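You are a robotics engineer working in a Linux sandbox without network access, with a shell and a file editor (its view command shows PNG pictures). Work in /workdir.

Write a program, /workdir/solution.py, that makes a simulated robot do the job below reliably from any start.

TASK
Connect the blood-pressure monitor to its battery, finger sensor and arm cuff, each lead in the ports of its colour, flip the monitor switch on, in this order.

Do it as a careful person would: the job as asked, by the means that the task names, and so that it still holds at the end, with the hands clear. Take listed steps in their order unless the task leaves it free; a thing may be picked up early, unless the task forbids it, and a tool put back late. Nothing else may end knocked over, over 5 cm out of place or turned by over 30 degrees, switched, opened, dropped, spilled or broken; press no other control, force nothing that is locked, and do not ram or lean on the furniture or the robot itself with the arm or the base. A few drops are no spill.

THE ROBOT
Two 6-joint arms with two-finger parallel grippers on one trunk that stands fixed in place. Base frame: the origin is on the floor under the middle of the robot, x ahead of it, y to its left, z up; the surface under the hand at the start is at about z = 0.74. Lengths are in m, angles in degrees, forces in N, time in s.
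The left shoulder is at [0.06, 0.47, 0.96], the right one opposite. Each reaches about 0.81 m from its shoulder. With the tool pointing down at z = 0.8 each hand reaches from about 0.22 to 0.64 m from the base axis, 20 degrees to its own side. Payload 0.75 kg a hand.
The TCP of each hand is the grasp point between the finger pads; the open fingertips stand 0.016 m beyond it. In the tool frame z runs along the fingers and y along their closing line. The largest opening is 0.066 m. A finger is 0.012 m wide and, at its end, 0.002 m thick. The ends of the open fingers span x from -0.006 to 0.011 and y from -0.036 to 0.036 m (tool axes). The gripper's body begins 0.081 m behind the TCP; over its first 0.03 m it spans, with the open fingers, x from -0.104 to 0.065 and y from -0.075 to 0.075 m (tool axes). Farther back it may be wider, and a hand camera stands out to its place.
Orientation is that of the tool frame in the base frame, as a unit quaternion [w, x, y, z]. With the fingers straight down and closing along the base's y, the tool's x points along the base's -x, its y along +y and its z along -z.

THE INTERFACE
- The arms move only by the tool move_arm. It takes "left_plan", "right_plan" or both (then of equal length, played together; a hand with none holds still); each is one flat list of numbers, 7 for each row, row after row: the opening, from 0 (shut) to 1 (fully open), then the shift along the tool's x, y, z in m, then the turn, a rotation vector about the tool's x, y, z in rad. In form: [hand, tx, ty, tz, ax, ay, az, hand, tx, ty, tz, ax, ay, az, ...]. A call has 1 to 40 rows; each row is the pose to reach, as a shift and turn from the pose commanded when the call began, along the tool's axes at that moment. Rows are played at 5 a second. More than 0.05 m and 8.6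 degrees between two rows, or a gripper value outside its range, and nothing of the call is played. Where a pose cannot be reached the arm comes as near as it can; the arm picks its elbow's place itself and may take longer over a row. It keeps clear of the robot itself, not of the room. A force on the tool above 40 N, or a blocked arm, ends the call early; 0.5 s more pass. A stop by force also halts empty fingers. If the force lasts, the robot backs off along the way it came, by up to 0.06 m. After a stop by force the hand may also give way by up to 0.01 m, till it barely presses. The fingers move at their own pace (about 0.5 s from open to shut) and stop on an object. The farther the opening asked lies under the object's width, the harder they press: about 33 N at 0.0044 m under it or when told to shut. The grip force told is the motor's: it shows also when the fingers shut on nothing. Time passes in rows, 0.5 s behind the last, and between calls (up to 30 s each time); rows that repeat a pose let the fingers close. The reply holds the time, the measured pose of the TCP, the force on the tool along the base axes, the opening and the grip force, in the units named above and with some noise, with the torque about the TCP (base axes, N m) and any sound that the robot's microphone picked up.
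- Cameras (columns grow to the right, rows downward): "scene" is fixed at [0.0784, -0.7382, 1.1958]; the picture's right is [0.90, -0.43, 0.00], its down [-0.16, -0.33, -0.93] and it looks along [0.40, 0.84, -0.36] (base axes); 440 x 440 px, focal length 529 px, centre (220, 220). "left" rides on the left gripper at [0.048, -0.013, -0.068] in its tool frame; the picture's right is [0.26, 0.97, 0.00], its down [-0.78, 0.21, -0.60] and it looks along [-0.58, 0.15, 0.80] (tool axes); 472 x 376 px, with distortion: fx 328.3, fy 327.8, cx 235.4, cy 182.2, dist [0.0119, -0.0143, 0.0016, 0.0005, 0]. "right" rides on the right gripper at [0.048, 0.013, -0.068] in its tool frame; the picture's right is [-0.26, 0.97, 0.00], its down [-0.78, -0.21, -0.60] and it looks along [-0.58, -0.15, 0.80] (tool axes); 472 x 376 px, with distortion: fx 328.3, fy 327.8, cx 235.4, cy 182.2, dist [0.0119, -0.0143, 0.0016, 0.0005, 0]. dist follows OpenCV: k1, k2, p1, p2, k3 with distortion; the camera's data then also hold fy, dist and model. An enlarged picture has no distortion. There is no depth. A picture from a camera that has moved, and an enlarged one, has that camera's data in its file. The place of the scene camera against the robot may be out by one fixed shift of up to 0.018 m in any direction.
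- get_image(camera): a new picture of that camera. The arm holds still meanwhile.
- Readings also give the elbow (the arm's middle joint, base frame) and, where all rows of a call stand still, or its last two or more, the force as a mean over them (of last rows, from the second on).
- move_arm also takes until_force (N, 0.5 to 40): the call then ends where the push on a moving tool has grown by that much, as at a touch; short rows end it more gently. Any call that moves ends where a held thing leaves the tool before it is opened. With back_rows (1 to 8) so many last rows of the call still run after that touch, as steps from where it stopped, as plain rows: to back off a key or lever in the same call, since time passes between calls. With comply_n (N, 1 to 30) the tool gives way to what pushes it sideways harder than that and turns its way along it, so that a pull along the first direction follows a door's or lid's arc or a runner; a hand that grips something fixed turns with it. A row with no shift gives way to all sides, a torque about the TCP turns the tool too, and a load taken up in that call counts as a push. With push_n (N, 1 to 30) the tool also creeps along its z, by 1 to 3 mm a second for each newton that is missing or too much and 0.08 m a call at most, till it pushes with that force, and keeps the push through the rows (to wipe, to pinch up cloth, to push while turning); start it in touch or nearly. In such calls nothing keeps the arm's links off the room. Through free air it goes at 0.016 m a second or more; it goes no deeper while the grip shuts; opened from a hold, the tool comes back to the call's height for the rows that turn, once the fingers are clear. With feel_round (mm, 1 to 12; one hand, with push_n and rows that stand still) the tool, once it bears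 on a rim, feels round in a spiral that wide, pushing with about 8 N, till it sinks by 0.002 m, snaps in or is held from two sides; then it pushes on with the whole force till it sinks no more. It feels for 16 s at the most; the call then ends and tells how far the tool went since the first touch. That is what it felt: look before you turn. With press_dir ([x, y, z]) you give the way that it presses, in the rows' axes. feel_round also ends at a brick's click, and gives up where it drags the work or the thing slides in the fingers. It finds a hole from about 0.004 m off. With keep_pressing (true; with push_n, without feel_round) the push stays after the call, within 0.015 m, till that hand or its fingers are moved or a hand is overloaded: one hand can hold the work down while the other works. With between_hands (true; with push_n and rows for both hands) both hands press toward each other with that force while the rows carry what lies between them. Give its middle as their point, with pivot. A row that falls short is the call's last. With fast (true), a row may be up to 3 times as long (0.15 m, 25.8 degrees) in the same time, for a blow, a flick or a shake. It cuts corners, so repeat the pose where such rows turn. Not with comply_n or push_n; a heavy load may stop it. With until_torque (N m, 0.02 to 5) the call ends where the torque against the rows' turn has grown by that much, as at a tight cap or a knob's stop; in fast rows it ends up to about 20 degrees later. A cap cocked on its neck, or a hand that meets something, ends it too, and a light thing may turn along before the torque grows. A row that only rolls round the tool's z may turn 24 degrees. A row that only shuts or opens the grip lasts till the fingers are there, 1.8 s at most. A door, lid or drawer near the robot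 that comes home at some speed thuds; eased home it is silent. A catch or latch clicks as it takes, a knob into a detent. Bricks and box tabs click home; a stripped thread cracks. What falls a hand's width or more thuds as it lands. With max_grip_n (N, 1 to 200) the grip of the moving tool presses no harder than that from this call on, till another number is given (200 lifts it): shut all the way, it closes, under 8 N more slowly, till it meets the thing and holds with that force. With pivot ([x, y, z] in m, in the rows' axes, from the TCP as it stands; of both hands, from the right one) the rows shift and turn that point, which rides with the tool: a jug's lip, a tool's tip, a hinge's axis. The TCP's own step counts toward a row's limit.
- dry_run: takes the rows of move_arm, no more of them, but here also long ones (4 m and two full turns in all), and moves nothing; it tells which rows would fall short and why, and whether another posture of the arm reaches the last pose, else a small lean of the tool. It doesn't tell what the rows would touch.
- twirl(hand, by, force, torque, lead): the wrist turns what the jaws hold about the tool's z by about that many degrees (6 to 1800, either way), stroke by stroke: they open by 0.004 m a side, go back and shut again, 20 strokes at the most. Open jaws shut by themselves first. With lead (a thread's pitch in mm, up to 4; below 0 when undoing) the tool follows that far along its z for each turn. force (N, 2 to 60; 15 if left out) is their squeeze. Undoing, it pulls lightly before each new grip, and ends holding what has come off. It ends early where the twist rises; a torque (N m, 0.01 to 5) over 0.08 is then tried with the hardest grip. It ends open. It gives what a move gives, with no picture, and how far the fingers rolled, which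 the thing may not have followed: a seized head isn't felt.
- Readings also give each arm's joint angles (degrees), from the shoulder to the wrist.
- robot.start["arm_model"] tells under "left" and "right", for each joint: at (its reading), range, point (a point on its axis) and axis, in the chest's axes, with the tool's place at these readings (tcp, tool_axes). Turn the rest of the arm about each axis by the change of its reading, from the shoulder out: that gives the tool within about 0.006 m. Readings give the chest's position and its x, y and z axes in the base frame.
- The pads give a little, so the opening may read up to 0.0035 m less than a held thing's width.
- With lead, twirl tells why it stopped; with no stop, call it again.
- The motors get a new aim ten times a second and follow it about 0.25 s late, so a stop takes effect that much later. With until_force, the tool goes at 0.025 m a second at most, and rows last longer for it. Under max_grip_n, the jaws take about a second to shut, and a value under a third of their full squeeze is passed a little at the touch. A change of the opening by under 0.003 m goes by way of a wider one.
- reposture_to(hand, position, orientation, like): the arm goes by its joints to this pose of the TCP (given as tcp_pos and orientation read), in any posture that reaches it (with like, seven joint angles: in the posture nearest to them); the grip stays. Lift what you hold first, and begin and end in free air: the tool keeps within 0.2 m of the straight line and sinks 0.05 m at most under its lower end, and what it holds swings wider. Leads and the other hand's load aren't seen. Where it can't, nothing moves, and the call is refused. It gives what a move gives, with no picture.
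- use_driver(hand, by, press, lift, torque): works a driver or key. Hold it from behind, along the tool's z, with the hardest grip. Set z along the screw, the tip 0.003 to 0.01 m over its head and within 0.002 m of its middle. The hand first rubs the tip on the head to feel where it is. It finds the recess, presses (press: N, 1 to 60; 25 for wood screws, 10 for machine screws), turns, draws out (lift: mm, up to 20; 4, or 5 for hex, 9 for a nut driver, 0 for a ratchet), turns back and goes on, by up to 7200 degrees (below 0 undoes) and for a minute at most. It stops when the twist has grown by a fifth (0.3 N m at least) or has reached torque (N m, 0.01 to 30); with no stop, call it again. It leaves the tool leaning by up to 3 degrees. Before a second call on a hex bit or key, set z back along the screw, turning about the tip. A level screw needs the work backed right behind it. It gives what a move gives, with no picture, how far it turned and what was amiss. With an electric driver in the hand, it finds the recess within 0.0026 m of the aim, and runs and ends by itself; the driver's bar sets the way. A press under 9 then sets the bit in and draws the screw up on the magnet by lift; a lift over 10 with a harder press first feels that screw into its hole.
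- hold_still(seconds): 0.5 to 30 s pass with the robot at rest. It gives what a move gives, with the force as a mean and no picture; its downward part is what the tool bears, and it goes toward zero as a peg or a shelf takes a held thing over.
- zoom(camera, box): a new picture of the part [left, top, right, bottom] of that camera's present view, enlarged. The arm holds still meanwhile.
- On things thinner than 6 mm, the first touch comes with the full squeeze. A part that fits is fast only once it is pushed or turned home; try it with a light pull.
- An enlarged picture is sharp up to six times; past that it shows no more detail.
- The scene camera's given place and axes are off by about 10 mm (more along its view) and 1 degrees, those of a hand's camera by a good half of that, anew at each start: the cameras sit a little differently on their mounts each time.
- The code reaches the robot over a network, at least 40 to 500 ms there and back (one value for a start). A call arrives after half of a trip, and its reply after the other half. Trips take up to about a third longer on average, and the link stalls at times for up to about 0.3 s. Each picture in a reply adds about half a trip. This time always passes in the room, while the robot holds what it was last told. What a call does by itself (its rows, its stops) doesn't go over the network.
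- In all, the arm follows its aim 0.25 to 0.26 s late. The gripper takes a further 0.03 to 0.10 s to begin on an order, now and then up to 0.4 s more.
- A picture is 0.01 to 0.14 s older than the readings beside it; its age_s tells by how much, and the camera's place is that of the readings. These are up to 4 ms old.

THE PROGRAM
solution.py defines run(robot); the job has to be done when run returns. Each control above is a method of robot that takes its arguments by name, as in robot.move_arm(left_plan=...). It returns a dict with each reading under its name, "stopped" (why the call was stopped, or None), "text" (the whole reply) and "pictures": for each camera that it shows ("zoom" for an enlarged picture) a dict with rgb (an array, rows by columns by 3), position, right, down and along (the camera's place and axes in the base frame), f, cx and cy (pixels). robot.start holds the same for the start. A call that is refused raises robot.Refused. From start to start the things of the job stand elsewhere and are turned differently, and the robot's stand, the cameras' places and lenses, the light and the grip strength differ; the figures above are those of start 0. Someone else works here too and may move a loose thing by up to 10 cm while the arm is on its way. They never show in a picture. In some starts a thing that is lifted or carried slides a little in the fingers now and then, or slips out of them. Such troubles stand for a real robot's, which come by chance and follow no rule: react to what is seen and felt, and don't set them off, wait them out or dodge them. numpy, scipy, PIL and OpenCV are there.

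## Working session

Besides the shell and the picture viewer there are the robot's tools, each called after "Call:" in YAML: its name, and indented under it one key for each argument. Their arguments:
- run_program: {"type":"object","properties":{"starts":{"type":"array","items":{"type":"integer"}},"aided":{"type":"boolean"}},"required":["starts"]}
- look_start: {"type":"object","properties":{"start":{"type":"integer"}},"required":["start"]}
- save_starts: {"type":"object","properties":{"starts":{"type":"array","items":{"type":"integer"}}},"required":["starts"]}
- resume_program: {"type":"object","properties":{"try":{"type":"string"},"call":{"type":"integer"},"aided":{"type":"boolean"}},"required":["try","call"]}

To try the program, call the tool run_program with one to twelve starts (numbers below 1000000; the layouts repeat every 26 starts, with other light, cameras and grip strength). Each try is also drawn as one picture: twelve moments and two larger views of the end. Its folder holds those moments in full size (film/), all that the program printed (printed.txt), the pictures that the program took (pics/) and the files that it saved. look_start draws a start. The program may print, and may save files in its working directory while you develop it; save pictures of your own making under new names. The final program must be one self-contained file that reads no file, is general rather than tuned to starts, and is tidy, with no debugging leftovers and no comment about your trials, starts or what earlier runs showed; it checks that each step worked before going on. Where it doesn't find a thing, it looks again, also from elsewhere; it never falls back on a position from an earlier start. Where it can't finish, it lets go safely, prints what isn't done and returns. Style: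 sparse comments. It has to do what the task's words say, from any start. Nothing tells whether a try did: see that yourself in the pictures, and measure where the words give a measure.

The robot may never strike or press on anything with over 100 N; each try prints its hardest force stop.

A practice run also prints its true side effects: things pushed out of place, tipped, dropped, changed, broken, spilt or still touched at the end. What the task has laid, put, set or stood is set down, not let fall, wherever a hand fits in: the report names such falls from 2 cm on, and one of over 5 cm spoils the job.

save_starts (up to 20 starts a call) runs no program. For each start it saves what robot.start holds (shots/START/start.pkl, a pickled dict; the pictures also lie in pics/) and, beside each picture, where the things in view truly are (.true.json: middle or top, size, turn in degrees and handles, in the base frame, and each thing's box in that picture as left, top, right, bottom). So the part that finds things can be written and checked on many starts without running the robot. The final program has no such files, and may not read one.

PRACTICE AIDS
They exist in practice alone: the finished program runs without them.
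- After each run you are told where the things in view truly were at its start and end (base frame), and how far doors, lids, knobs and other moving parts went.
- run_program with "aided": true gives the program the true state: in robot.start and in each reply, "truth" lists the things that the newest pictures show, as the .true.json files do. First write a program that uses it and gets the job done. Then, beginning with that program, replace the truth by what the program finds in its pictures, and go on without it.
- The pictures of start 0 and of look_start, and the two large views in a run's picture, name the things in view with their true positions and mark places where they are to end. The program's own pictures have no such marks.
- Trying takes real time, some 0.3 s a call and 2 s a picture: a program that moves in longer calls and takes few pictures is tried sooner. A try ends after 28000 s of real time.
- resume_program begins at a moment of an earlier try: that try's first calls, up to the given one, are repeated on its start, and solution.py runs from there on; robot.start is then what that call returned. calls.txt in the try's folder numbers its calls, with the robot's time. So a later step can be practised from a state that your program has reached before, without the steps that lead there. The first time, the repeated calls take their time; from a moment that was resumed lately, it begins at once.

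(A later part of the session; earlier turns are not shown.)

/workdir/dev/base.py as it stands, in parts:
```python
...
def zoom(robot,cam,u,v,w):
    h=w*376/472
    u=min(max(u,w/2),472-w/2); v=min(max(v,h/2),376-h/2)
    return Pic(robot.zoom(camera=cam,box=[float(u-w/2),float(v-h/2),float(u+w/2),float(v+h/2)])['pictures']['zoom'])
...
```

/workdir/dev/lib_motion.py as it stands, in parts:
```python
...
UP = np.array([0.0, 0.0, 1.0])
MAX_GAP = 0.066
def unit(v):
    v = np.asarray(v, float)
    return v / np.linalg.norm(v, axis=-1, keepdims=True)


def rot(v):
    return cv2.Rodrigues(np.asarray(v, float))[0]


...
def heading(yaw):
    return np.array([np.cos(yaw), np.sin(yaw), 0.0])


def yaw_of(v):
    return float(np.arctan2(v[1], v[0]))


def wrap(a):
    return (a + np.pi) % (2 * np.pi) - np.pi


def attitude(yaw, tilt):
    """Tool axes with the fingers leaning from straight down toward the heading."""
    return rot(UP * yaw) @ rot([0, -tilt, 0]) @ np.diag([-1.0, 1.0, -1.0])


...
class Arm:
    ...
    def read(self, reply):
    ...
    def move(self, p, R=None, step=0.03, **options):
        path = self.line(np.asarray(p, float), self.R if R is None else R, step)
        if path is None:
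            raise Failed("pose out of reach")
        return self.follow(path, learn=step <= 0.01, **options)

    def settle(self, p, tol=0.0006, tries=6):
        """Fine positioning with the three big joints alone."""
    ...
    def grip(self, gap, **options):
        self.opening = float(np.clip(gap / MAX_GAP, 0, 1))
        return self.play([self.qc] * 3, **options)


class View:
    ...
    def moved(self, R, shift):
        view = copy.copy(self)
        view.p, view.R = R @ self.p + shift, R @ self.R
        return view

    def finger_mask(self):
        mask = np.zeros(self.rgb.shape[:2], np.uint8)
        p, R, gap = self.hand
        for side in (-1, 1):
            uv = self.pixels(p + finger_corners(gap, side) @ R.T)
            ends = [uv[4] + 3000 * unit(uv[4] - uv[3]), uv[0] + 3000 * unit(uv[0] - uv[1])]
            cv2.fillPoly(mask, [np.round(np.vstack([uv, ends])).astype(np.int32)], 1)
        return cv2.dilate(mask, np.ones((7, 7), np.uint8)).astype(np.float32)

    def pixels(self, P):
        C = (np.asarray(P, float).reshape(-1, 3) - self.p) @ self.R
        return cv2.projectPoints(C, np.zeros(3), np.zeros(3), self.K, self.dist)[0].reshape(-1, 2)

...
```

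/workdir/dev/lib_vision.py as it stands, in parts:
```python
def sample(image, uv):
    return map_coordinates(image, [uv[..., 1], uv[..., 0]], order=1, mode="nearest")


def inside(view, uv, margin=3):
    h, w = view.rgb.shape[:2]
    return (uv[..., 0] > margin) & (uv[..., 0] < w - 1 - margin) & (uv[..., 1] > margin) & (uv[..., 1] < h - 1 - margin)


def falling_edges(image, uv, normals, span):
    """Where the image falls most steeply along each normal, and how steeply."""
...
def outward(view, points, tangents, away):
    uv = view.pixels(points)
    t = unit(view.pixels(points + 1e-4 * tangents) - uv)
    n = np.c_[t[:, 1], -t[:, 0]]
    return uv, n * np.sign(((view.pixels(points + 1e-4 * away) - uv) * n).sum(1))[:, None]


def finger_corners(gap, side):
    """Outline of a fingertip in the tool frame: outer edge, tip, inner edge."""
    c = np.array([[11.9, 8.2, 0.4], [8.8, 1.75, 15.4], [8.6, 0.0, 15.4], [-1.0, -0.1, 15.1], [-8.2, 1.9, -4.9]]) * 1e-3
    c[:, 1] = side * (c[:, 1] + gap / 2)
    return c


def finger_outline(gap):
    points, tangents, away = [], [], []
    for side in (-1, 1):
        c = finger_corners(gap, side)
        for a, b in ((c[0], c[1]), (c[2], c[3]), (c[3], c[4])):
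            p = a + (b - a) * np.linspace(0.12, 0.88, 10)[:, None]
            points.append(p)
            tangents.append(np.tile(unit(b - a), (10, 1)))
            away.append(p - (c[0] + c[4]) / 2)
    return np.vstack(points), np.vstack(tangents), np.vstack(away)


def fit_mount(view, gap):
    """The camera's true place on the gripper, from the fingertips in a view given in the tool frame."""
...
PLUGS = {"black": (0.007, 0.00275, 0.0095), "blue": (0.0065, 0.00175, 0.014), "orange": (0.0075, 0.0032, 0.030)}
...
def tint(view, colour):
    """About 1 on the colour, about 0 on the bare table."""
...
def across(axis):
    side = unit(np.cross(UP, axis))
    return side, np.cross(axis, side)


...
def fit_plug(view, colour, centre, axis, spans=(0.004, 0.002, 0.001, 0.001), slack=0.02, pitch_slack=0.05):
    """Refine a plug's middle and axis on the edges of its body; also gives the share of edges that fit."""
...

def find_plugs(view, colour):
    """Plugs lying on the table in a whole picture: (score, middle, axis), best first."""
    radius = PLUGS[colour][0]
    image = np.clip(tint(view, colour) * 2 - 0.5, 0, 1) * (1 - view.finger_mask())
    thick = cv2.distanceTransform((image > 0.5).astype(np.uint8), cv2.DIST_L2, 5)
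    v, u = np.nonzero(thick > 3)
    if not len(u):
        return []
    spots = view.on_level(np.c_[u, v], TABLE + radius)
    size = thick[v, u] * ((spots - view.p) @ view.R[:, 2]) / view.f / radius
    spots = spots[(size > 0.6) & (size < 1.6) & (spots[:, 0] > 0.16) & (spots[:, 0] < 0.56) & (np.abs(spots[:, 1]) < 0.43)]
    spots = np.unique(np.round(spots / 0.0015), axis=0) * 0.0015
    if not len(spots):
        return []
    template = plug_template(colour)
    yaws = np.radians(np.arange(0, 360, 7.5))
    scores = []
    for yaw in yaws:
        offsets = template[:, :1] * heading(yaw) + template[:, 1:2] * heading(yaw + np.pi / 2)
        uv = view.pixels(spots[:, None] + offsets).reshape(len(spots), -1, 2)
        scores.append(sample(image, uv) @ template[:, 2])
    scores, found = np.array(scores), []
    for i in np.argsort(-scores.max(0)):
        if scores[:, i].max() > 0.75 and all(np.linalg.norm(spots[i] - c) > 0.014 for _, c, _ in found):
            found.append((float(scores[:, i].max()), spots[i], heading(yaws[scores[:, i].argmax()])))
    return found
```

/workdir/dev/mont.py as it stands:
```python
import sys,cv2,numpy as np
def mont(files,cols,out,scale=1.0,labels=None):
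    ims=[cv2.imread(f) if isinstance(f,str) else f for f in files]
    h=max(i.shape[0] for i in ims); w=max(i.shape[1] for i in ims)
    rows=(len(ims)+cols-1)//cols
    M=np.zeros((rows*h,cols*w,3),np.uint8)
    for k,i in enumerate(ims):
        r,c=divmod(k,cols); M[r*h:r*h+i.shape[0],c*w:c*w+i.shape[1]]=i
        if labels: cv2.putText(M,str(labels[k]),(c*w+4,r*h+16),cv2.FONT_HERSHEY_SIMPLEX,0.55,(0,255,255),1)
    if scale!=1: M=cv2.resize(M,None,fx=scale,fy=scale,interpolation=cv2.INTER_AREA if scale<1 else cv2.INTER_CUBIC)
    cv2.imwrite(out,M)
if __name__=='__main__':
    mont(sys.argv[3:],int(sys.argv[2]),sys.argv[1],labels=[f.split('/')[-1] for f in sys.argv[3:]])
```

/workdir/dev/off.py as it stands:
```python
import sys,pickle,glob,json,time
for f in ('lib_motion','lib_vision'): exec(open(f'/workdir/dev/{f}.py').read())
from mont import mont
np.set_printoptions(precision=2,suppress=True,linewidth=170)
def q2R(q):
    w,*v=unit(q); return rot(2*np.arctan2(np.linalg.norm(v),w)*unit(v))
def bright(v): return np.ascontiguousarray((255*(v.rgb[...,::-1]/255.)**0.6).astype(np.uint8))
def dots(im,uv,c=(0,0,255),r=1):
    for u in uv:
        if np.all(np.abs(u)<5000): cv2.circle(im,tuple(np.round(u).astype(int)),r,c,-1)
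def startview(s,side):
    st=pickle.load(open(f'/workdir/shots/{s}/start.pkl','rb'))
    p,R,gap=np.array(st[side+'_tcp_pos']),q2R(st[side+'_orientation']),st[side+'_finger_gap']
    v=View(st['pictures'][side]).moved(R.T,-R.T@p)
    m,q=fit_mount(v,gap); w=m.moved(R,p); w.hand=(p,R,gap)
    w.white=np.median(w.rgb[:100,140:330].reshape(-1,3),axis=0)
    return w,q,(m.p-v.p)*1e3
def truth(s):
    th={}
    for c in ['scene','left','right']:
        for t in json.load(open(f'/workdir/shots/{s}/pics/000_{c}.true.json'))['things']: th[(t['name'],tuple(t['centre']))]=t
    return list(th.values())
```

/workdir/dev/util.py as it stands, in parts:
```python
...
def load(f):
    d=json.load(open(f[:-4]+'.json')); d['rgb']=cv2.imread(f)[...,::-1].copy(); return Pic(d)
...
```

```bash
cd /workdir; python3 - <<'E'
s=open('dev/lib_vision.py').read()
s=s.replace('''        if scores[:, i].max() > 0.75 and all(np.linalg.norm(spots[i] - c) > 0.014 for _, c, _ in found):
            found.append((float(scores[:, i].max()), spots[i], heading(yaws[scores[:, i].argmax()])))
    return found
''','''        score = float(scores[:, i].max())
        if score < 1.0 or len(tried) > 7:
            break
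        if any(np.linalg.norm(spots[i] - c) < 0.012 for c in tried):
            continue
        tried.append(spots[i])
        centre, axis, share = fit_plug(view, colour, spots[i], heading(yaws[scores[:, i].argmax()]))
        if score + share > 2.05 and all(np.linalg.norm(spots[i] - s) > 0.028 for s in taken):
            taken.append(spots[i])
            found.append((score + share, centre, axis))
    return sorted(found, key=lambda f: -f[0])
''').replace("scores, found = np.array(scores), []","scores, found, tried, taken = np.array(scores), [], [], []").replace("(np.abs(spots[:, 1]) < 0.43)","(np.abs(spots[:, 1] - 0.02) < 0.41)")
s+='''

RING = 0.014


def ring_tint(view, colour):
    if colour != "black":
        return tint(view, colour)
    return -np.log(cv2.GaussianBlur(view.rgb.astype(np.float32).max(2), (0, 0), 0.8) + 8)


def circle(centre, normal, radius, count=90):
    a = np.arange(count) * 2 * np.pi / count
    side, top = across(normal)
    out = np.cos(a)[:, None] * side + np.sin(a)[:, None] * top
    return centre + radius * out, np.cross(normal, out), out


def fit_ring(view, colour, centre, normal, spans=(0.004, 0.002, 0.001), turn_slack=0.3, slack=0.05):
    """Refine a port's middle and inward direction on the rim of its coloured ring."""
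    image, hidden = ring_tint(view, colour), view.finger_mask()
    centre0, normal0 = centre, normal
    for span in spans:
        scale = view.f / np.linalg.norm(centre - view.p)
        points, tangents, away = circle(centre, normal, RING)
        uv, normals = outward(view, points, tangents, away)
        edges, steep = falling_edges(image, uv, normals, max(span * scale, 2))
        ok = inside(view, uv) & (sample(hidden, uv) < 0.5) & (steep > 0.02)
        if ok.sum() < 15:
            return centre, normal, 0.0
        rays, turns = view.rays(edges[ok]), np.array(across(normal))

        def misfit(x):
            c, n = centre + x[:3], rot(x[3:] @ turns) @ normal
            hits = view.p + rays * ((c - view.p) @ n / (rays @ n))[:, None]
            off = np.linalg.norm(hits - c, axis=1) - RING
            return np.r_[off / max(0.00005, 0.25 / scale), (c - centre0) / slack, turns @ (n - normal0) / turn_slack]

        fit = least_squares(misfit, np.zeros(5), loss="soft_l1" if span > 0.001 else "cauchy",
                            x_scale=[1e-3] * 3 + [0.05] * 2, max_nfev=25)
        centre, normal = centre + fit.x[:3], rot(fit.x[3:] @ turns) @ normal
    return centre, normal, float((np.abs(fit.fun[:ok.sum()]) < 2.5).sum() / len(ok))


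def find_rings(view, colour, near, normal, reach):
    """Ports of a colour within reach of a guess, on an upright face: (share of rim seen, middle, inward)."""
    side, top = across(normal)
    a, b = np.meshgrid(np.arange(-reach - 0.025, reach + 0.025, 0.001), np.arange(-0.09, 0.09, 0.001))
    wall = near + a[..., None] * side + b[..., None] * top
    uv = view.pixels(wall).reshape(*a.shape, 2)
    seen = (inside(view, uv, 0) & (sample(view.finger_mask(), uv) < 0.5)).astype(np.float32)
    flat = sample(ring_tint(view, colour), uv).astype(np.float32)
    x, y = np.meshgrid(np.arange(-26, 27), np.arange(-26, 27))
    d, peaks = np.hypot(x, y), []

    def mean(kernel):
        kernel = kernel.astype(np.float32) / kernel.sum()
        share = cv2.filter2D(seen, -1, kernel, borderType=cv2.BORDER_CONSTANT)
        return np.where(share > 0.45, cv2.filter2D(flat * seen, -1, kernel, borderType=cv2.BORDER_CONSTANT)
                        / np.maximum(share, 0.1), np.nan)

    sectors = [np.abs(wrap(np.arctan2(y, x) - k * np.pi / 3)) < np.pi / 6 for k in range(6)]
    for r in (11, 12.5, 14, 16, 18):
        steps = np.array([mean(s & (d > 0.55 * r) & (d < 0.9 * r)) - mean(s & (d > 1.1 * r) & (d < 1.35 * r))
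                          for s in sectors])
        known = np.isfinite(steps).sum(0)
        score = np.nansum(np.clip(steps, -0.4, 0.4), 0) / np.maximum(known, 5)
        for i, j in zip(*np.nonzero((score > 0.15) & (score == cv2.dilate(score, np.ones((15, 15)))))):
            peaks.append((score[i, j], view.p + (wall[i, j] - view.p) * RING / (r * 0.001)))
    found, tried = [], []
    for _, guess in sorted(peaks, key=lambda p: -p[0]):
        if len(tried) > 7 or any(np.linalg.norm(unit(guess - view.p) - t) < 0.015 for t in tried):
            continue
        tried.append(unit(guess - view.p))
        centre, inward, share = fit_ring(view, colour, guess, normal, turn_slack=0.15)
        if share > 0.5 and abs(centre[2] - near[2]) < 0.06 and all(np.linalg.norm(centre - c) > 0.03 for _, c, _ in found):
            found.append((share, centre, inward))
    return sorted(found, key=lambda f: -f[0])
'''
open('dev/lib_vision.py','w').write(s)
E
cat > dev/lib_hand.py <<'E'


class Hand(Arm):
    """An arm with its camera; views come in the base frame as the joint readings give it."""

    def __init__(self, robot, side):
        super().__init__(robot, side)
        self.sign = 1 if side == "left" else -1
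        self.nominal = self.mount = View(robot.start["pictures"][side]).moved(self.R.T, -self.R.T @ self.p)
        self.white = np.full(3, 128.0)

    def placed(self, picture):
        view = View(picture)
        R = view.R @ self.nominal.R.T
        p = view.p - R @ self.nominal.p
        view.p, view.R = p + R @ self.mount.p, R @ self.mount.R
        view.hand, view.white = (p, R, self.gap), self.white
        return view

    def look(self):
        return self.placed(self.robot.get_image(camera=self.side)["pictures"][self.side])

    def look_at(self, point, width):
        whole = self.mount.moved(self.R, self.p)
        h, w = whole.rgb.shape[:2]
        size = np.array([1, h / w]) * np.clip(width * whole.f / np.linalg.norm(point - whole.p), w / 5.5, w)
        corner = np.clip(whole.pixels(point)[0] - size / 2, 0, [w, h] - size)
        box = np.round(np.r_[corner, corner + size]).astype(int).tolist()
        return self.placed(self.robot.zoom(camera=self.side, box=box)["pictures"]["zoom"])

    def calibrate(self):
        view = self.look()
        self.white = np.median(view.rgb[:120, 140:330].reshape(-1, 3), axis=0) + 1
        view.p, view.R = self.nominal.p, self.nominal.R
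        self.mount, share = fit_mount(view, self.gap)
        return share > 0.75
E
cat > dev/t2.py <<'E'
import pickle
LOG=[]
def keep(tag,v,*a): LOG.append((tag,v.__dict__,a)); return v
TILT=np.radians(45)
GRIP=np.array([0.0045,0,0])
def run(robot):
    np.set_printoptions(precision=1,suppress=True)
    try: run2(robot)
    finally: pickle.dump(LOG,open('log.pkl','wb'))
def run2(robot):
    D=np.radians
    L,Rr=Hand(robot,'left'),Hand(robot,'right')
    Rr.move([0.28,-0.25,0.96],attitude(0,0)); L.move([0.28,0.22,0.96],attitude(0,0))
    for A in (L,Rr): print(A.calibrate(),(A.mount.p-A.nominal.p)*1e3)
    for A,col,py in ((L,'black',0.142),(Rr,'blue',-0.125),(L,'orange',0.07)):
        A.move([0.28,{'black':0.2,'blue':-0.2,'orange':0.03}[col],0.96],attitude(0,0))
        v=keep('survey',A.look(),col)
        P=find_plugs(v,col); print(col,[(round(s,2),c*1e3,round(np.degrees(yaw_of(a)))) for s,c,a in P])
        G=find_rings(v,col,np.array([0.53,py,0.79]),heading(0),0.06); print([(round(s,2),c*1e3,round(np.degrees(yaw_of(a)))) for s,c,a in G])
        _,pc,pn=G[0]; pn=heading(yaw_of(pn))
        for back,up in ((0.10,0.06),(0.065,0.055)):
            A.move(pc-back*pn+up*UP,attitude(yaw_of(pn),TILT))
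            v=keep('ring',A.look(),col); _,pc,pn=find_rings(v,col,pc,pn,0.04)[0]
            v=keep('ringz',A.look_at(pc,0.06),col); pc,pn,q=fit_ring(v,col,pc,pn); print('ring',pc*1e3,pn*57.3,q)
        _,c,a=max(P[:2],key=lambda p:p[1][1]*(1 if col=='orange' else -1)*A.sign)
        r=PLUGS[col][0]
        A.opening=0.04/MAX_GAP
        for back,up in ((0.07,0.06),(0.03,0.035)):
            h=heading(yaw_of(a))
            A.move(c-back*h+up*UP,attitude(yaw_of(a),TILT))
            if back>0.05:
                v=keep('plug',A.look(),col); P=find_plugs(v,col); _,c,a=min(P,key=lambda p:np.linalg.norm(p[1]-c))
            v=keep('plugz',A.look_at(c,0.06),col,c,a); c,a,q=fit_plug(v,col,c,a); print('plug',c*1e3,a*57.3,q)
        R=rot(UP*yaw_of(a))@rot([0,-np.arcsin(a[2]),0]); top=R[:,2]; R=R@attitude(0,TILT)
        g=c-0.0045*a+(0.018-r)*top
        A.move(g+0.015*UP,R,step=0.01); A.settle(g+0.015*UP,0.001,2)
        v=keep('plugz',A.look_at(c,0.06),col,c,a); c,a,q=fit_plug(v,col,c,a); print('plug',c*1e3,a*57.3,q)
        g=c-0.0045*a+(0.018-r)*top
        A.move(g,R,step=0.004); A.settle(g,0.001,2); print('at',(A.p-g)*1e3,A.force)
        A.grip(0); print('gap',A.gap,A.reply[A.side+'_grip_force'])
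        lc,la=A.R.T@(c-A.p),A.R.T@a
        A.move(A.p+0.025*UP,R,step=0.01)
        keep('held',A.look(),col); v=keep('heldz',A.look_at(A.p+A.R@lc,0.04),col,A.p+A.R@lc,A.R@la)
        c,a,q=fit_plug(v,col,A.p+A.R@lc,A.R@la,slack=0.003); print('held',lc*1e3,A.R.T@(c-A.p)*1e3,la*57.3,A.R.T@a*57.3,q)
        R=attitude(yaw_of(pn),TILT)
        for up in (-0.02,0):
            A.move(pc-pn*(0.013+PLUGS[col][2]+0.015)+up*UP-R@lc,R,step=0.01)
            keep('near',A.look(),col,pc,pn); keep('nearz',A.look_at(pc,0.07),col,pc,pn)
        A.move(A.p-0.06*pn-0.035*UP,R,step=0.01); A.grip(0.03); A.move(A.p+[-0.03,0,0.1],R); A.grip(0.066)
        A.move([0.28,0.25*A.sign,0.96],attitude(0,0))
E
cat > dev/mk.sh <<'E'
cd /workdir; cat dev/lib_motion.py dev/lib_vision.py dev/lib_hand.py "$@" > solution.py; python3 -m py_compile solution.py
E
bash dev/mk.sh dev/t2.py
```

```text
(no output)
```

Call:
run_program:
  starts: [8]
  aided: true

```text
start 8: the program crashed; ended at 86 s after 85 calls; force stops 0; side effects: none; picture: runs/007_start8/film.png
truly, at the start (base frame, m): orange lead middle [0.28, -0.005, 0.744]; orange plug middle [0.391, 0.085, 0.747], turned -61.0 degrees; orange plug middle [0.419, 0.032, 0.747], turned -66.0 degrees; black lead middle [0.312, 0.238, 0.743]; black plug middle [0.439, 0.277, 0.747], turned -86.0 degrees; black plug middle [0.443, 0.217, 0.747], turned -86.0 degrees; blue lead middle [0.314, -0.135, 0.743]; blue plug middle [0.448, -0.138, 0.746], turned -104.0 degrees; blue plug middle [0.434, -0.196, 0.746], turned -104.0 degrees; monitor switch middle [0.57, -0.014, 0.915], turned to -10.0 degrees (shut -10.0, open 10.0); arm cuff middle [0.575, -0.278, 0.854], turned -85.0 degrees; blood-pressure monitor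 middle [0.6, 0.07, 0.843], turned -90.0 degrees; finger sensor middle [0.6, -0.125, 0.798], turned -90.0 degrees
truly, at the end (base frame, m): orange lead middle [0.28, -0.004, 0.743]; orange plug middle [0.391, 0.085, 0.748], turned -61.0 degrees; orange plug middle [0.419, 0.031, 0.748], turned -64.0 degrees; black lead middle [0.312, 0.202, 0.743]; black plug middle [0.44, 0.278, 0.747], turned -78.0 degrees; black plug middle [0.443, 0.16, 0.747], turned -88.0 degrees; blue lead middle [0.305, -0.133, 0.744]; blue plug middle [0.435, -0.12, 0.747], turned -98.0 degrees; blue plug middle [0.434, -0.196, 0.747], turned -103.0 degrees; monitor switch middle [0.57, -0.014, 0.915], turned to -10.0 degrees (shut -10.0, open 10.0); blood-pressure monitor middle [0.6, 0.07, 0.843], turned -90.0 degrees; arm cuff middle [0.575, -0.278, 0.854], turned -85.0 degrees; finger sensor middle [0.6, -0.125, 0.798], turned -90.0 degrees; battery pack middle [0.584, 0.294, 0.808], turned -75.0 degrees; float dome middle [0.425, 0.46, 0.757], turned 90.0 degrees
truly, parts that move: monitor switch turns from -10 (shut) to 10 (open) degrees: -10 at the start, -10 to -10 on the way, -10 at the end
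True [  9.1   6.5 -10.1]
True [ 4.6  3.2 -0. ]
black [(2.48, array([453.1, 241.8, 741. ]), 3), (2.45, array([448.4, 301.9, 747.6]), 4)]
[(1.0, array([555.1, 162.3, 765. ]), -1), (0.7, array([577.3,  80.2, 744. ]), 15), (0.52, array([556.9, 177.5, 807.7]), 0)]
ring [549.5 150.8 795.8] [ 49.9  -4.  -27.8] 1.0
ring [547.6 157.6 789.3] [57.3  0.9  2. ] 0.9222222222222223
plug [465.6 217.7 759. ] [57.1  3.6  3.5] 0.9047619047619048
plug [464.  220.8 755.5] [57.1  3.8  3.3] 0.9523809523809523
plug [463.4 217.6 755.3] [57.1  3.7  3.6] 0.7380952380952381
at [-0.4 -1.7  1.7] [-7.1  4.8 12.5]
gap 0.0123 27.9
held [ 6.6 -2.4 10.6] [6.9 0.8 9. ] [-40.5  -0.6  40.5] [-40.6   1.7  40.4] 0.0
blue [(2.48, array([ 451.2, -147.9,  732.6]), -19), (2.48, array([ 432.5, -207.1,  730.8]), -19)]
[(1.0, array([ 546.3, -142. ,  768.5]), -4)]
ring [ 537.2 -137.7  783.1] [57.1 -4.9 -0.2] 1.0
ring [ 536.8 -134.9  783. ] [57.1 -4.7 -0.5] 1.0
plug [ 449.2 -148.2  744.2] [ 54.2 -18.5  -0.4] 0.9761904761904762
plug [ 449.6 -146.1  744.6] [ 54.2 -18.6  -0.5] 0.9761904761904762
plug [ 449.8 -144.7  744.8] [ 54.2 -18.5  -0.3] 0.8333333333333334
at [1.  0.7 1.3] [ 6.1  9.3 -3.3]
gap 0.0118 27.7
held [ 5.4 -0.2 12.3] [ 4.1  0.3 11.1] [-40.5   0.1  40.5] [-41.2  -0.4  39.9] 0.873015873015873
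orange [(2.48, array([404. , 111.1, 736.2]), 28), (2.48, array([432.6,  54.8, 733. ]), 24)]
[(1.0, array([567.3,  95.5, 774.1]), -1)]
ring [549.1  78.4 791.7] [57.2  0.8  2.4] 1.0
ring [547.3  80.  791.9] [57.3  1.1  2. ] 1.0
plug [397.9  88.  759. ] [-50.  -27.8  -4.1] 0.9772727272727273
Traceback (most recent call last):
  File "solution.py", line 531, in run
    try: run2(robot)
         ~~~~^^^^^^^
  File "solution.py", line 553, in run2
    A.move(c-back*h+up*UP,attitude(yaw_of(a),TILT))
    ~~~~~~^^^^^^^^^^^^^^^^^^^^^^^^^^^^^^^^^^^^^^^^^
  File "solution.py", line 159, in move
    raise Failed("pose out of reach")
<run_path>.Failed: pose out of reach
```

```bash
cd /workdir; cat >> dev/off.py <<'E'
def loadlog(run):
    out=[]
    for tag,d,a in pickle.load(open(glob.glob(f'/workdir/runs/{run}*/log.pkl')[0],'rb')):
        v=View.__new__(View); v.__dict__=d; out.append((tag,v,a))
    return out
E
cd dev; python3 -c "
from off import *
L=loadlog('007')
ims=[];lb=[]
for i,(t,v,a) in enumerate(L):
    if (t in('held','heldz','near','nearz') and i not in(12,26,28)) or i in(5,8,len(L)-2):
        ims.append(bright(v)); lb.append(f'{i} {t}')
mont(ims,4,'m.png',labels=lb)
"
```

```text
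(no output)
```

View /workdir/dev/m.png

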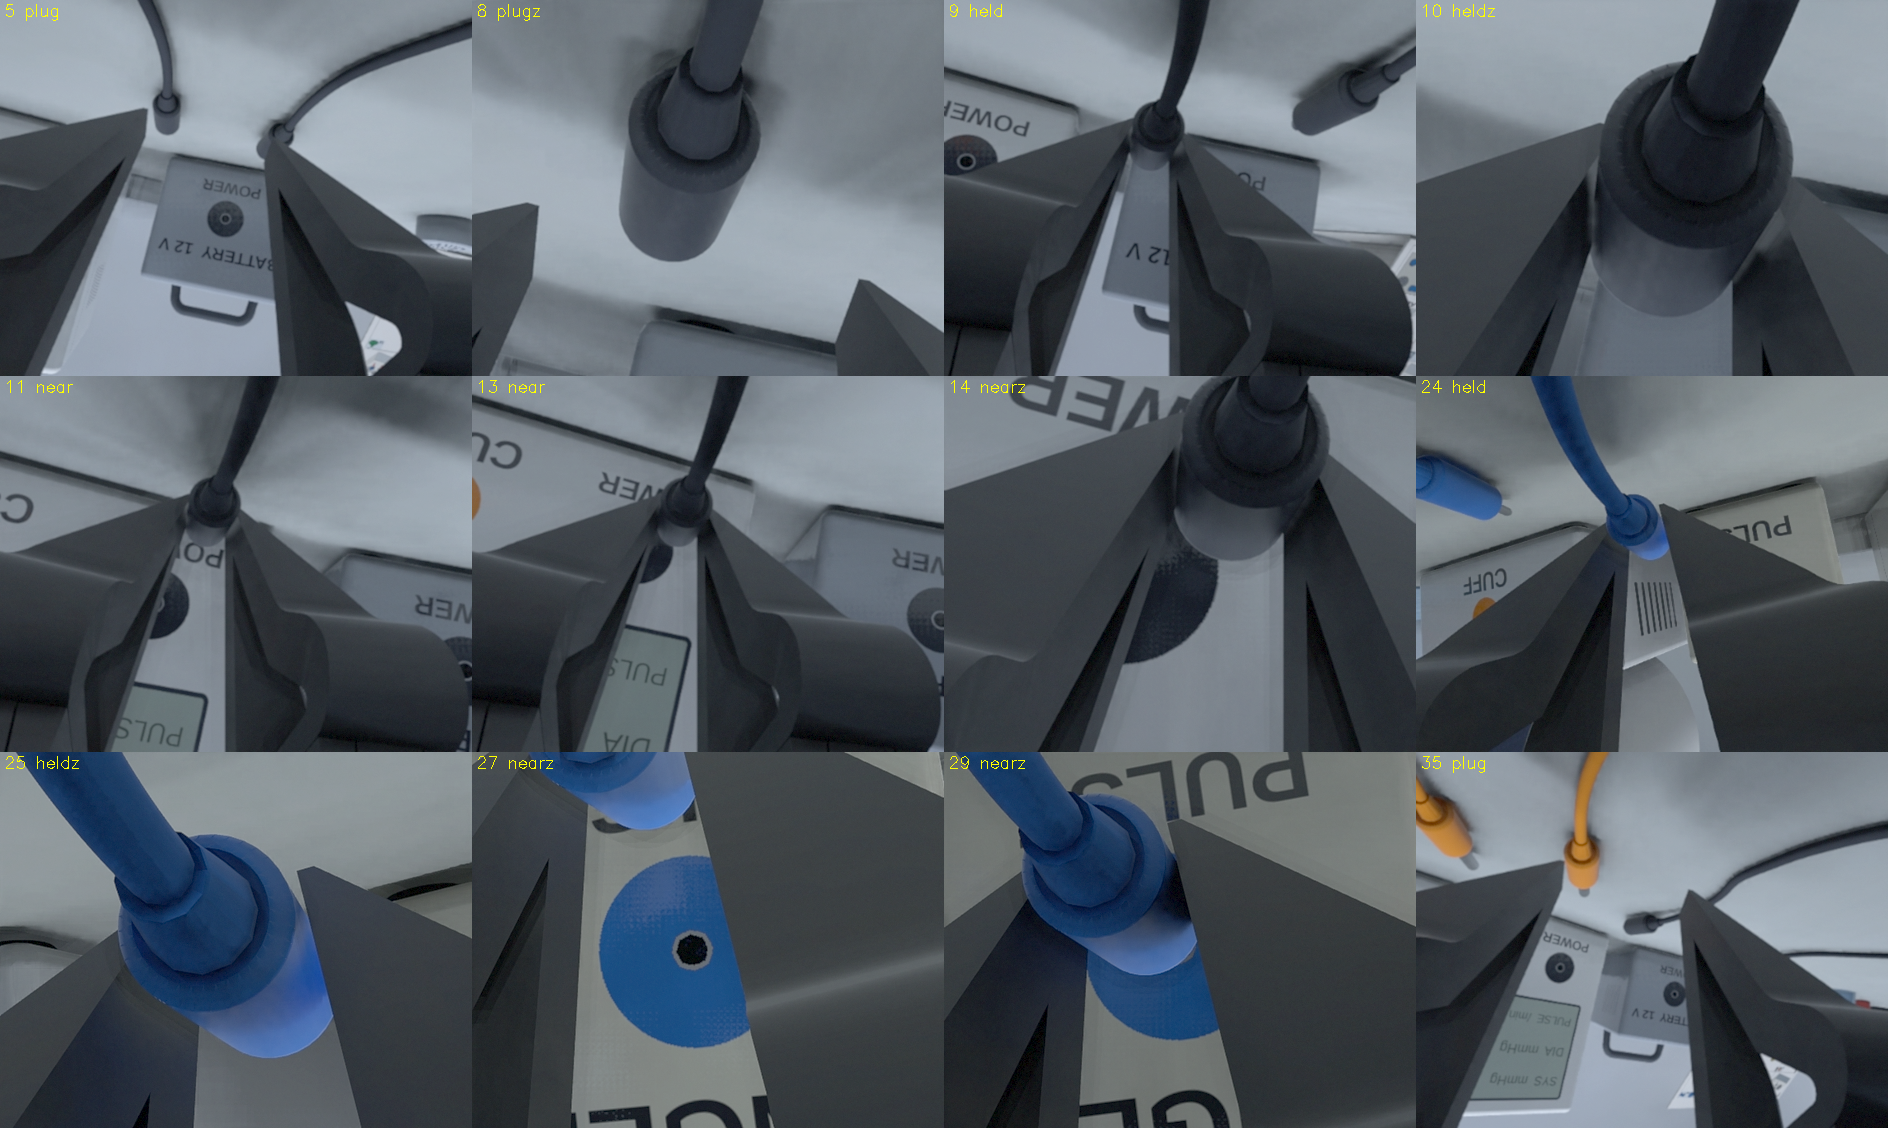

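```bash
cd /workdir; python3 - <<'E'
s=open('dev/lib_motion.py').read()
a=s.index('            uv = self.pixels(p + finger_corners'); b=s.index('        return cv2.dilate(mask')
s=s[:a]+'''            c = finger_corners(gap, side)
            far = [c[1] + 3.4 * (c[0] - c[1]), c[3] + 2.5 * (c[4] - c[3]), c[2] + [0.0107, side * 0.004, -0.051]]
            C = (p + np.vstack([c, far]) @ R.T - self.p) @ self.R
            uv = C[:, :2] / C[:, 2:] * self.f + self.K[:2, 2]
            cv2.fillConvexPoly(mask, cv2.convexHull(np.round(uv).astype(np.int32)), 1)
'''+s[b:]
open('dev/lib_motion.py','w').write(s)
s=open('dev/lib_vision.py').read()
s=s.replace("def find_plugs(view, colour):","def find_plugs(view, colour, about=None):").replace("yaws = np.radians(np.arange(0, 360, 7.5))","yaws = np.radians(np.arange(0, 360, 7.5)) if about is None else about + np.radians(np.arange(-30, 31, 5))")
open('dev/lib_vision.py','w').write(s)
E
cd dev; python3 -c "
from off import *
L=loadlog('007')
ims=[];lb=[]
for i in (0,5,9,10,13,14,24,27):
    t,v,a=L[i]; im=bright(v); m=v.finger_mask().astype(np.uint8); cv2.drawContours(im,cv2.findContours(m,cv2.RETR_LIST,cv2.CHAIN_APPROX_NONE)[0],-1,(0,0,255),1)
    ims.append(im); lb.append(f'{i} {t}')
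mont(ims,4,'m.png',0.8,labels=lb)
"
```

```text
(no output)
```

View /workdir/dev/m.png

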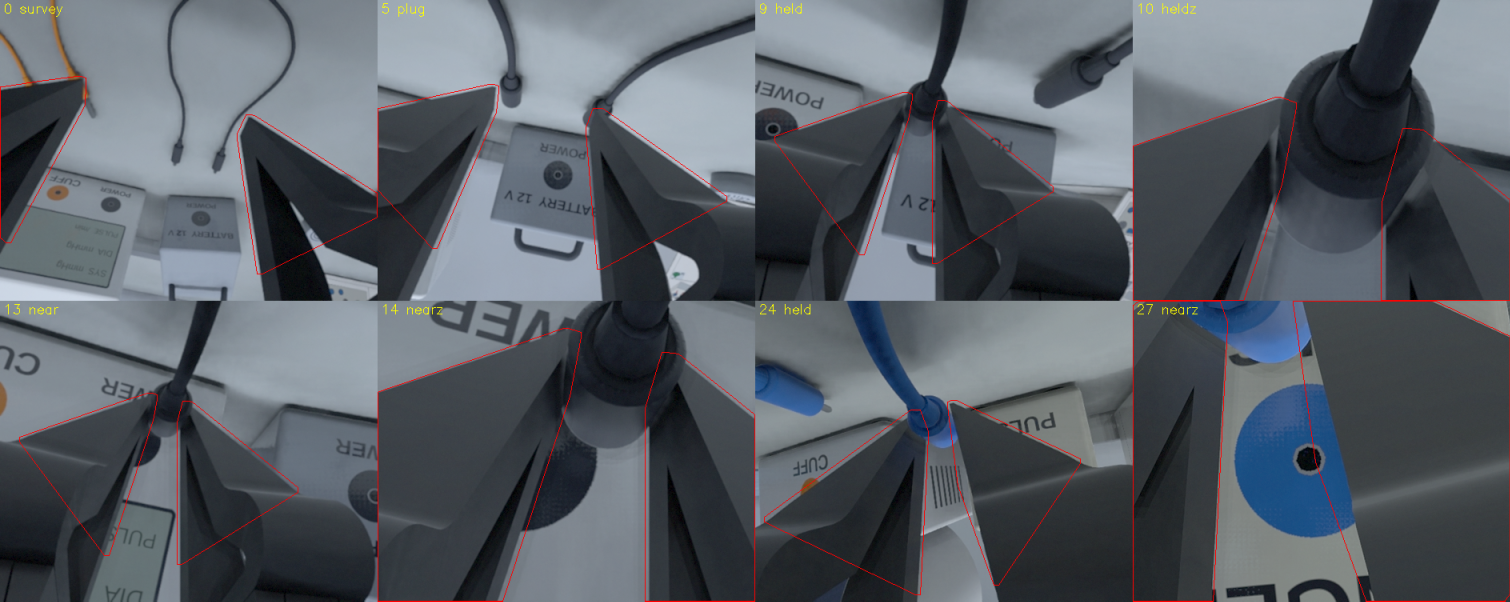

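```bash
cd /workdir; python3 - <<'E'
s=open('dev/lib_motion.py').read()
s=s.replace("far = [c[1] + 3.4 * (c[0] - c[1]), c[3] + 2.5 * (c[4] - c[3]), c[2] + [0.0107, side * 0.004, -0.051]]","far = [c[1] + 4.5 * (c[0] - c[1]), c[3] + 4.2 * (c[4] - c[3]), c[2] + [0.0143, side * 0.0065, -0.068],\n                   [-0.02, side * (gap / 2 + 0.035), -0.06]]")
s=s.replace("def finger_mask(self):","def finger_mask(self, sides=(-1, 1)):").replace("        for side in (-1, 1):\n            c = finger_corners(gap, side)\n            far","        for side in sides:\n            c = finger_corners(gap, side)\n            far")
open('dev/lib_motion.py','w').write(s)
s=open('dev/lib_hand.py').read()
s=s.replace("(p, R, self.gap)","(p, R, self.gap + 0.0015 * (self.opening < 0.01))")
open('dev/lib_hand.py','w').write(s)
E
cat > dev/t3.py <<'E'
import pickle
LOG=[]
def keep(tag,v,*a): LOG.append((tag,v.__dict__,a)); return v
TILT=np.radians(45)
def run(robot):
    np.set_printoptions(precision=1,suppress=True)
    try: run2(robot)
    finally: pickle.dump(LOG,open('log.pkl','wb'))
def snd(r): return [l for l in r['text'].split('\n') if not l.startswith(('time_s','left','right','chest'))]
def run2(robot):
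    D=np.radians
    L,Rr=Hand(robot,'left'),Hand(robot,'right')
    Rr.move([0.28,-0.25,0.96],attitude(0,0)); L.move([0.28,0.22,0.96],attitude(0,0))
    for A in (L,Rr): A.calibrate()
    for A,col,py,sel in ((Rr,'blue',-0.125,-1),(L,'orange',0.07,1)):
        A.move([0.28,{'black':0.2,'blue':-0.2,'orange':0.03}[col],0.96],attitude(0,0))
        v=keep('survey',A.look(),col)
        P=find_plugs(v,col)
        G=find_rings(v,col,np.array([0.53,py,0.79]),heading(0),0.06)
        _,pc,pn=G[0]
        for back,up in ((0.10,0.06),(0.065,0.055)):
            pn=heading(yaw_of(pn))
            A.move(pc-back*pn+up*UP,attitude(yaw_of(pn),TILT))
            v=keep('ring',A.look(),col); _,pc,_=find_rings(v,col,pc,pn,0.04)[0]
            v=keep('ringz',A.look_at(pc,0.06),col); pc,pn,q=fit_ring(v,col,pc,pn); print('ring',pc*1e3,pn*57.3,q)
        _,c,a=max(P[:2],key=lambda p:p[1][1]*sel)
        r=PLUGS[col][0]
        A.opening=0.04/MAX_GAP
        for back,up in ((0.07,0.06),(0.03,0.035)):
            h=heading(yaw_of(a))
            A.move(c-back*h+up*UP,attitude(yaw_of(a),TILT))
            if back>0.05:
                v=keep('plug',A.look(),col); P=find_plugs(v,col,yaw_of(a)); _,c,a=min(P,key=lambda p:np.linalg.norm(p[1]-c))
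            v=keep('plugz',A.look_at(c,0.06),col,c,a); c,a,q=fit_plug(v,col,c,a)
        R=rot(UP*yaw_of(a))@rot([0,-np.arcsin(a[2]),0]); top=R[:,2]; R=R@attitude(0,TILT)
        g=c-0.0045*a+(0.018-r)*top
        A.move(g+0.015*UP,R,step=0.01); A.settle(g+0.015*UP,0.001,2)
        v=keep('plugz',A.look_at(c,0.06),col,c,a); c,a,q=fit_plug(v,col,c,a)
        g=c-0.0045*a+(0.018-r)*top
        A.move(g,R,step=0.004); A.settle(g,0.001,2)
        A.grip(0)
        lc,la=A.R.T@(c-A.p),A.R.T@a; lc[1]=0
        A.move(A.p+0.025*UP,R,step=0.01)
        R=rot(UP*yaw_of(pn))@rot([0,-np.arcsin(pn[2]),0])@attitude(0,TILT)
        reach=0.013+PLUGS[col][2]
        A.move(pc-pn*(reach+0.02)-0.02*UP-R@lc,R,step=0.01)
        v=keep('low',A.look_at((pc+A.p+A.R@lc)/2,0.07),col,pc,pn,A.p+A.R@lc,A.R@la)
        c,a,q=fit_plug(v,col,A.p+A.R@lc,A.R@la,slack=0.003); p,Rt,_=v.hand; lc,la=Rt.T@(c-p),Rt.T@a; print('held',lc*1e3,la*57.3,q)
        pc,_,q=fit_ring(v,col,pc,pn,turn_slack=0.002); print('ring',pc*1e3,q)
        lt=lc+la*reach
        R=rot(np.cross(A.R@la,pn))@A.R
        for k,d in enumerate((0.012,0.006,0.003)):
            t=pc-pn*d-R@lt; A.move(t,R,step=0.003); A.settle(pc-pn*d-A.R@lt,0.0007,3)
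            v=keep('al',A.look_at(A.p+A.R@lt,0.05),col,pc,pn)
            pc2,_,q=fit_ring(v,col,pc,pn,turn_slack=0.002,slack=0.001); print('ring',pc2*1e3,round(q,2),'tip off',(A.p+A.R@lt-pc2)*1e3); pc=pc2
        for d in np.arange(0.0,PLUGS[col][2]+0.008,0.004):
            r=A.move(pc+pn*d-R@lt,R,step=0.002); print('in',round(d*1e3),(A.p+A.R@lt-pc)*1e3,A.force,r['stopped'],snd(r))
        keep('in',A.look(),col)
        print(snd(A.grip(0.03)),A.gap); A.move(A.p+[-0.03,0,0.06],R); keep('after',A.look(),col); A.grip(0.066)
        A.move([0.28,0.25*A.sign,0.96],attitude(0,0)); keep('after',A.look(),col)
E
bash dev/mk.sh dev/t3.py
```

```text
(no output)
```

Call:
run_program:
  starts: [8]
  aided: true

```text
start 8: the program ran to its end; ended at 118 s after 107 calls; force stops 8, the hardest at 40 N; side effects: none; picture: runs/008_start8/film.png
truly, at the start (base frame, m): orange lead middle [0.28, -0.005, 0.744]; orange plug middle [0.391, 0.085, 0.747], turned -61.0 degrees; orange plug middle [0.419, 0.032, 0.747], turned -66.0 degrees; black lead middle [0.312, 0.238, 0.743]; black plug middle [0.439, 0.277, 0.747], turned -86.0 degrees; black plug middle [0.443, 0.217, 0.747], turned -86.0 degrees; blue lead middle [0.314, -0.135, 0.743]; blue plug middle [0.448, -0.138, 0.746], turned -104.0 degrees; blue plug middle [0.434, -0.196, 0.746], turned -104.0 degrees; monitor switch middle [0.57, -0.014, 0.915], turned to -10.0 degrees (shut -10.0, open 10.0); arm cuff middle [0.575, -0.278, 0.854], turned -85.0 degrees; blood-pressure monitor middle [0.6, 0.07, 0.843], turned -90.0 degrees; finger sensor middle [0.6, -0.125, 0.798], turned -90.0 degrees
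truly, at the end (base frame, m): orange lead middle [0.35, 0.038, 0.751]; orange plug middle [0.521, 0.07, 0.785], turned -90.0 degrees; orange plug middle [0.446, 0.027, 0.748], turned -70.0 degrees; black lead middle [0.312, 0.238, 0.743]; black plug middle [0.439, 0.277, 0.747], turned -86.0 degrees; black plug middle [0.443, 0.217, 0.747], turned -86.0 degrees; blue lead middle [0.364, -0.123, 0.751]; blue plug middle [0.45, -0.137, 0.747], turned -112.0 degrees; blue plug middle [0.524, -0.124, 0.784], turned -90.0 degrees; monitor switch middle [0.57, -0.014, 0.915], turned to -10.0 degrees (shut -10.0, open 10.0); arm cuff middle [0.575, -0.278, 0.854], turned -85.0 degrees; float dome middle [0.425, 0.46, 0.757], turned 90.0 degrees; control knob middle [0.335, 0.515, 0.749], turned 90.0 degrees; battery pack middle [0.584, 0.294, 0.808], turned -75.0 degrees; water float middle [0.425, 0.53, 0.752], turned -90.0 degrees; finger sensor middle [0.601, -0.124, 0.798], turned -90.0 degrees
truly, parts that move: monitor switch turns from -10 (shut) to 10 (open) degrees: -10 at the start, -10 to -10 on the way, -10 at the end
r: 2, the hardest at 40 N']
in 16 [ 8.  -0.7 -2.5] [-1.   2.1  1.7] stopped in row 3 (left hand): the force on the tool passed its limit at 40 N (the readings are from after the stop); the commanded pose is now the measured one ['stops so far: 3, the hardest at 40 N', 'stopped in row 3 (left hand): the force on the tool passed its limit at 40 N (the readings are from after the stop); the commanded pose is now the measured one']
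in 20 [ 8.1 -0.8 -3. ] [-2.2  1.   3. ] stopped in row 4 (left hand): the force on the tool passed its limit at 40 N (the readings are from after the stop); the commanded pose is now the measured one ['stops so far: 4, the hardest at 40 N', 'stopped in row 4 (left hand): the force on the tool passed its limit at 40 N (the readings are from after the stop); the commanded pose is now the measured one']
in 24 [ 8.1 -0.7 -3. ] [-2.8  3.2  2.5] stopped in row 3 (left hand): the force on the tool passed its limit at 40 N (the readings are from after the stop); the commanded pose is now the measured one ['stops so far: 5, the hardest at 40 N', 'stopped in row 3 (left hand): the force on the tool passed its limit at 40 N (the readings are from after the stop); the commanded pose is now the measured one']
in 28 [ 8.  -0.7 -3.5] [-2.7  1.8  1.9] stopped in row 4 (left hand): the force on the tool passed its limit at 40 N (the readings are from after the stop); the commanded pose is now the measured one ['stops so far: 6, the hardest at 40 N', 'stopped in row 4 (left hand): the force on the tool passed its limit at 40 N (the readings are from after the stop); the commanded pose is now the measured one']
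in 32 [ 8.3 -0.8 -4. ] [-1.9 -0.2  2.6] stopped in row 4 (left hand): the force on the tool passed its limit at 40 N (the readings are from after the stop); the commanded pose is now the measured one ['stops so far: 7, the hardest at 40 N', 'stopped in row 4 (left hand): the force on the tool passed its limit at 40 N (the readings are from after the stop); the commanded pose is now the measured one']
in 36 [ 8.4 -0.9 -4. ] [-2.4  1.1  2.2] stopped in row 3 (left hand): the force on the tool passed its limit at 40 N (the readings are from after the stop); the commanded pose is now the measured one ['stops so far: 8, the hardest at 40 N', 'stopped in row 3 (left hand): the force on the tool passed its limit at 40 N (the readings are from after the stop); the commanded pose is now the measured one']
['stops so far: 8, the hardest at 40 N'] 0.0295
```

```bash
cd /workdir; cut -c1-170 runs/008_start8/printed.txt | grep -v "^in [23][0-9].*stopped"; cd dev;  python3 -c "
from off import *
L=loadlog('008')
ims=[];lb=[]
for i,(t,v,a) in enumerate(L):
    if t in('low','in','after') or (t=='al' and L[i+1][0]=='in'):
        ims.append(bright(v)); lb.append(f'{i} {t}')
mont(ims,5,'m.png',0.8,labels=lb)
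"
```

```text
ring [ 537.2 -137.8  783. ] [57.1 -4.9 -0.2] 1.0
ring [ 537.1 -134.9  783. ] [57.1 -4.8 -0.6] 1.0
held [ 5.  -0.5 12.1] [-41.6  -0.4  39.4] 0.753968253968254
ring [ 538.4 -137.3  783.6] 0.5111111111111111
ring [ 537.7 -135.5  783.4] 0.37 tip off [-10.8  -0.1  -2.2]
ring [ 541.1 -135.8  782.7] 0.28 tip off [-9.7  0.6  0.3]
ring [ 545.3 -136.2  782.4] 0.2 tip off [-6.7  0.1  0. ]
in 0 [-0.1  0.8  1. ] [-12.7 -11.7   6.4] None []
in 4 [0.5 1.1 0.9] [-15.  -10.4   8.6] None []
in 8 [ 3.4  1.2 -0.8] [-22.1 -16.   10.5] None []
in 12 [ 6.1  1.6 -1.8] [-27.  -13.2  12.4] None []
in 16 [ 8.1  1.5 -1.5] [-1.4  1.1  2.5] stopped in row 6 (right hand): the force on the tool passed its limit at 40 N (the readings are from after the stop); the commande
['stops so far: 2, the hardest at 40 N'] 0.0299
ring [548.4  78.5 791.8] [57.3  0.8  2.2] 1.0
ring [547.3  79.8 791.5] [57.3  1.1  1.9] 1.0
held [ 3.8  0.3 12.1] [-41.3   1.2  39.7] 0.7575757575757576
ring [547.9  74.1 793.9] 0.6333333333333333
ring [555.6  77.3 791.9] 0.4 tip off [-19.3  -3.3   2.1]
ring [556.2  76.8 791.3] 0.32 tip off [-6.4  0.4  0.2]
ring [561.7  77.3 790.3] 0.32 tip off [-8.4 -0.9  0.7]
in 0 [-1.4 -1.2  1.2] [-11.   11.3   7. ] None ['stops so far: 2, the hardest at 40 N']
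in 4 [ 2.9 -1.2  0.8] [-15.2  16.3   8.1] None ['stops so far: 2, the hardest at 40 N']
in 8 [ 5.7 -0.9  0.4] [-19.6  19.9   8.3] None ['stops so far: 2, the hardest at 40 N']
in 12 [ 7.4 -1.4 -1.9] [-27.8  24.3  12.2] None ['stops so far: 2, the hardest at 40 N']
in 16 [ 8.  -0.7 -2.5] [-1.   2.1  1.7] stopped in row 3 (left hand): the force on the tool passed its limit at 40 N (the readings are from after the stop); the commanded
['stops so far: 8, the hardest at 40 N'] 0.0295
```

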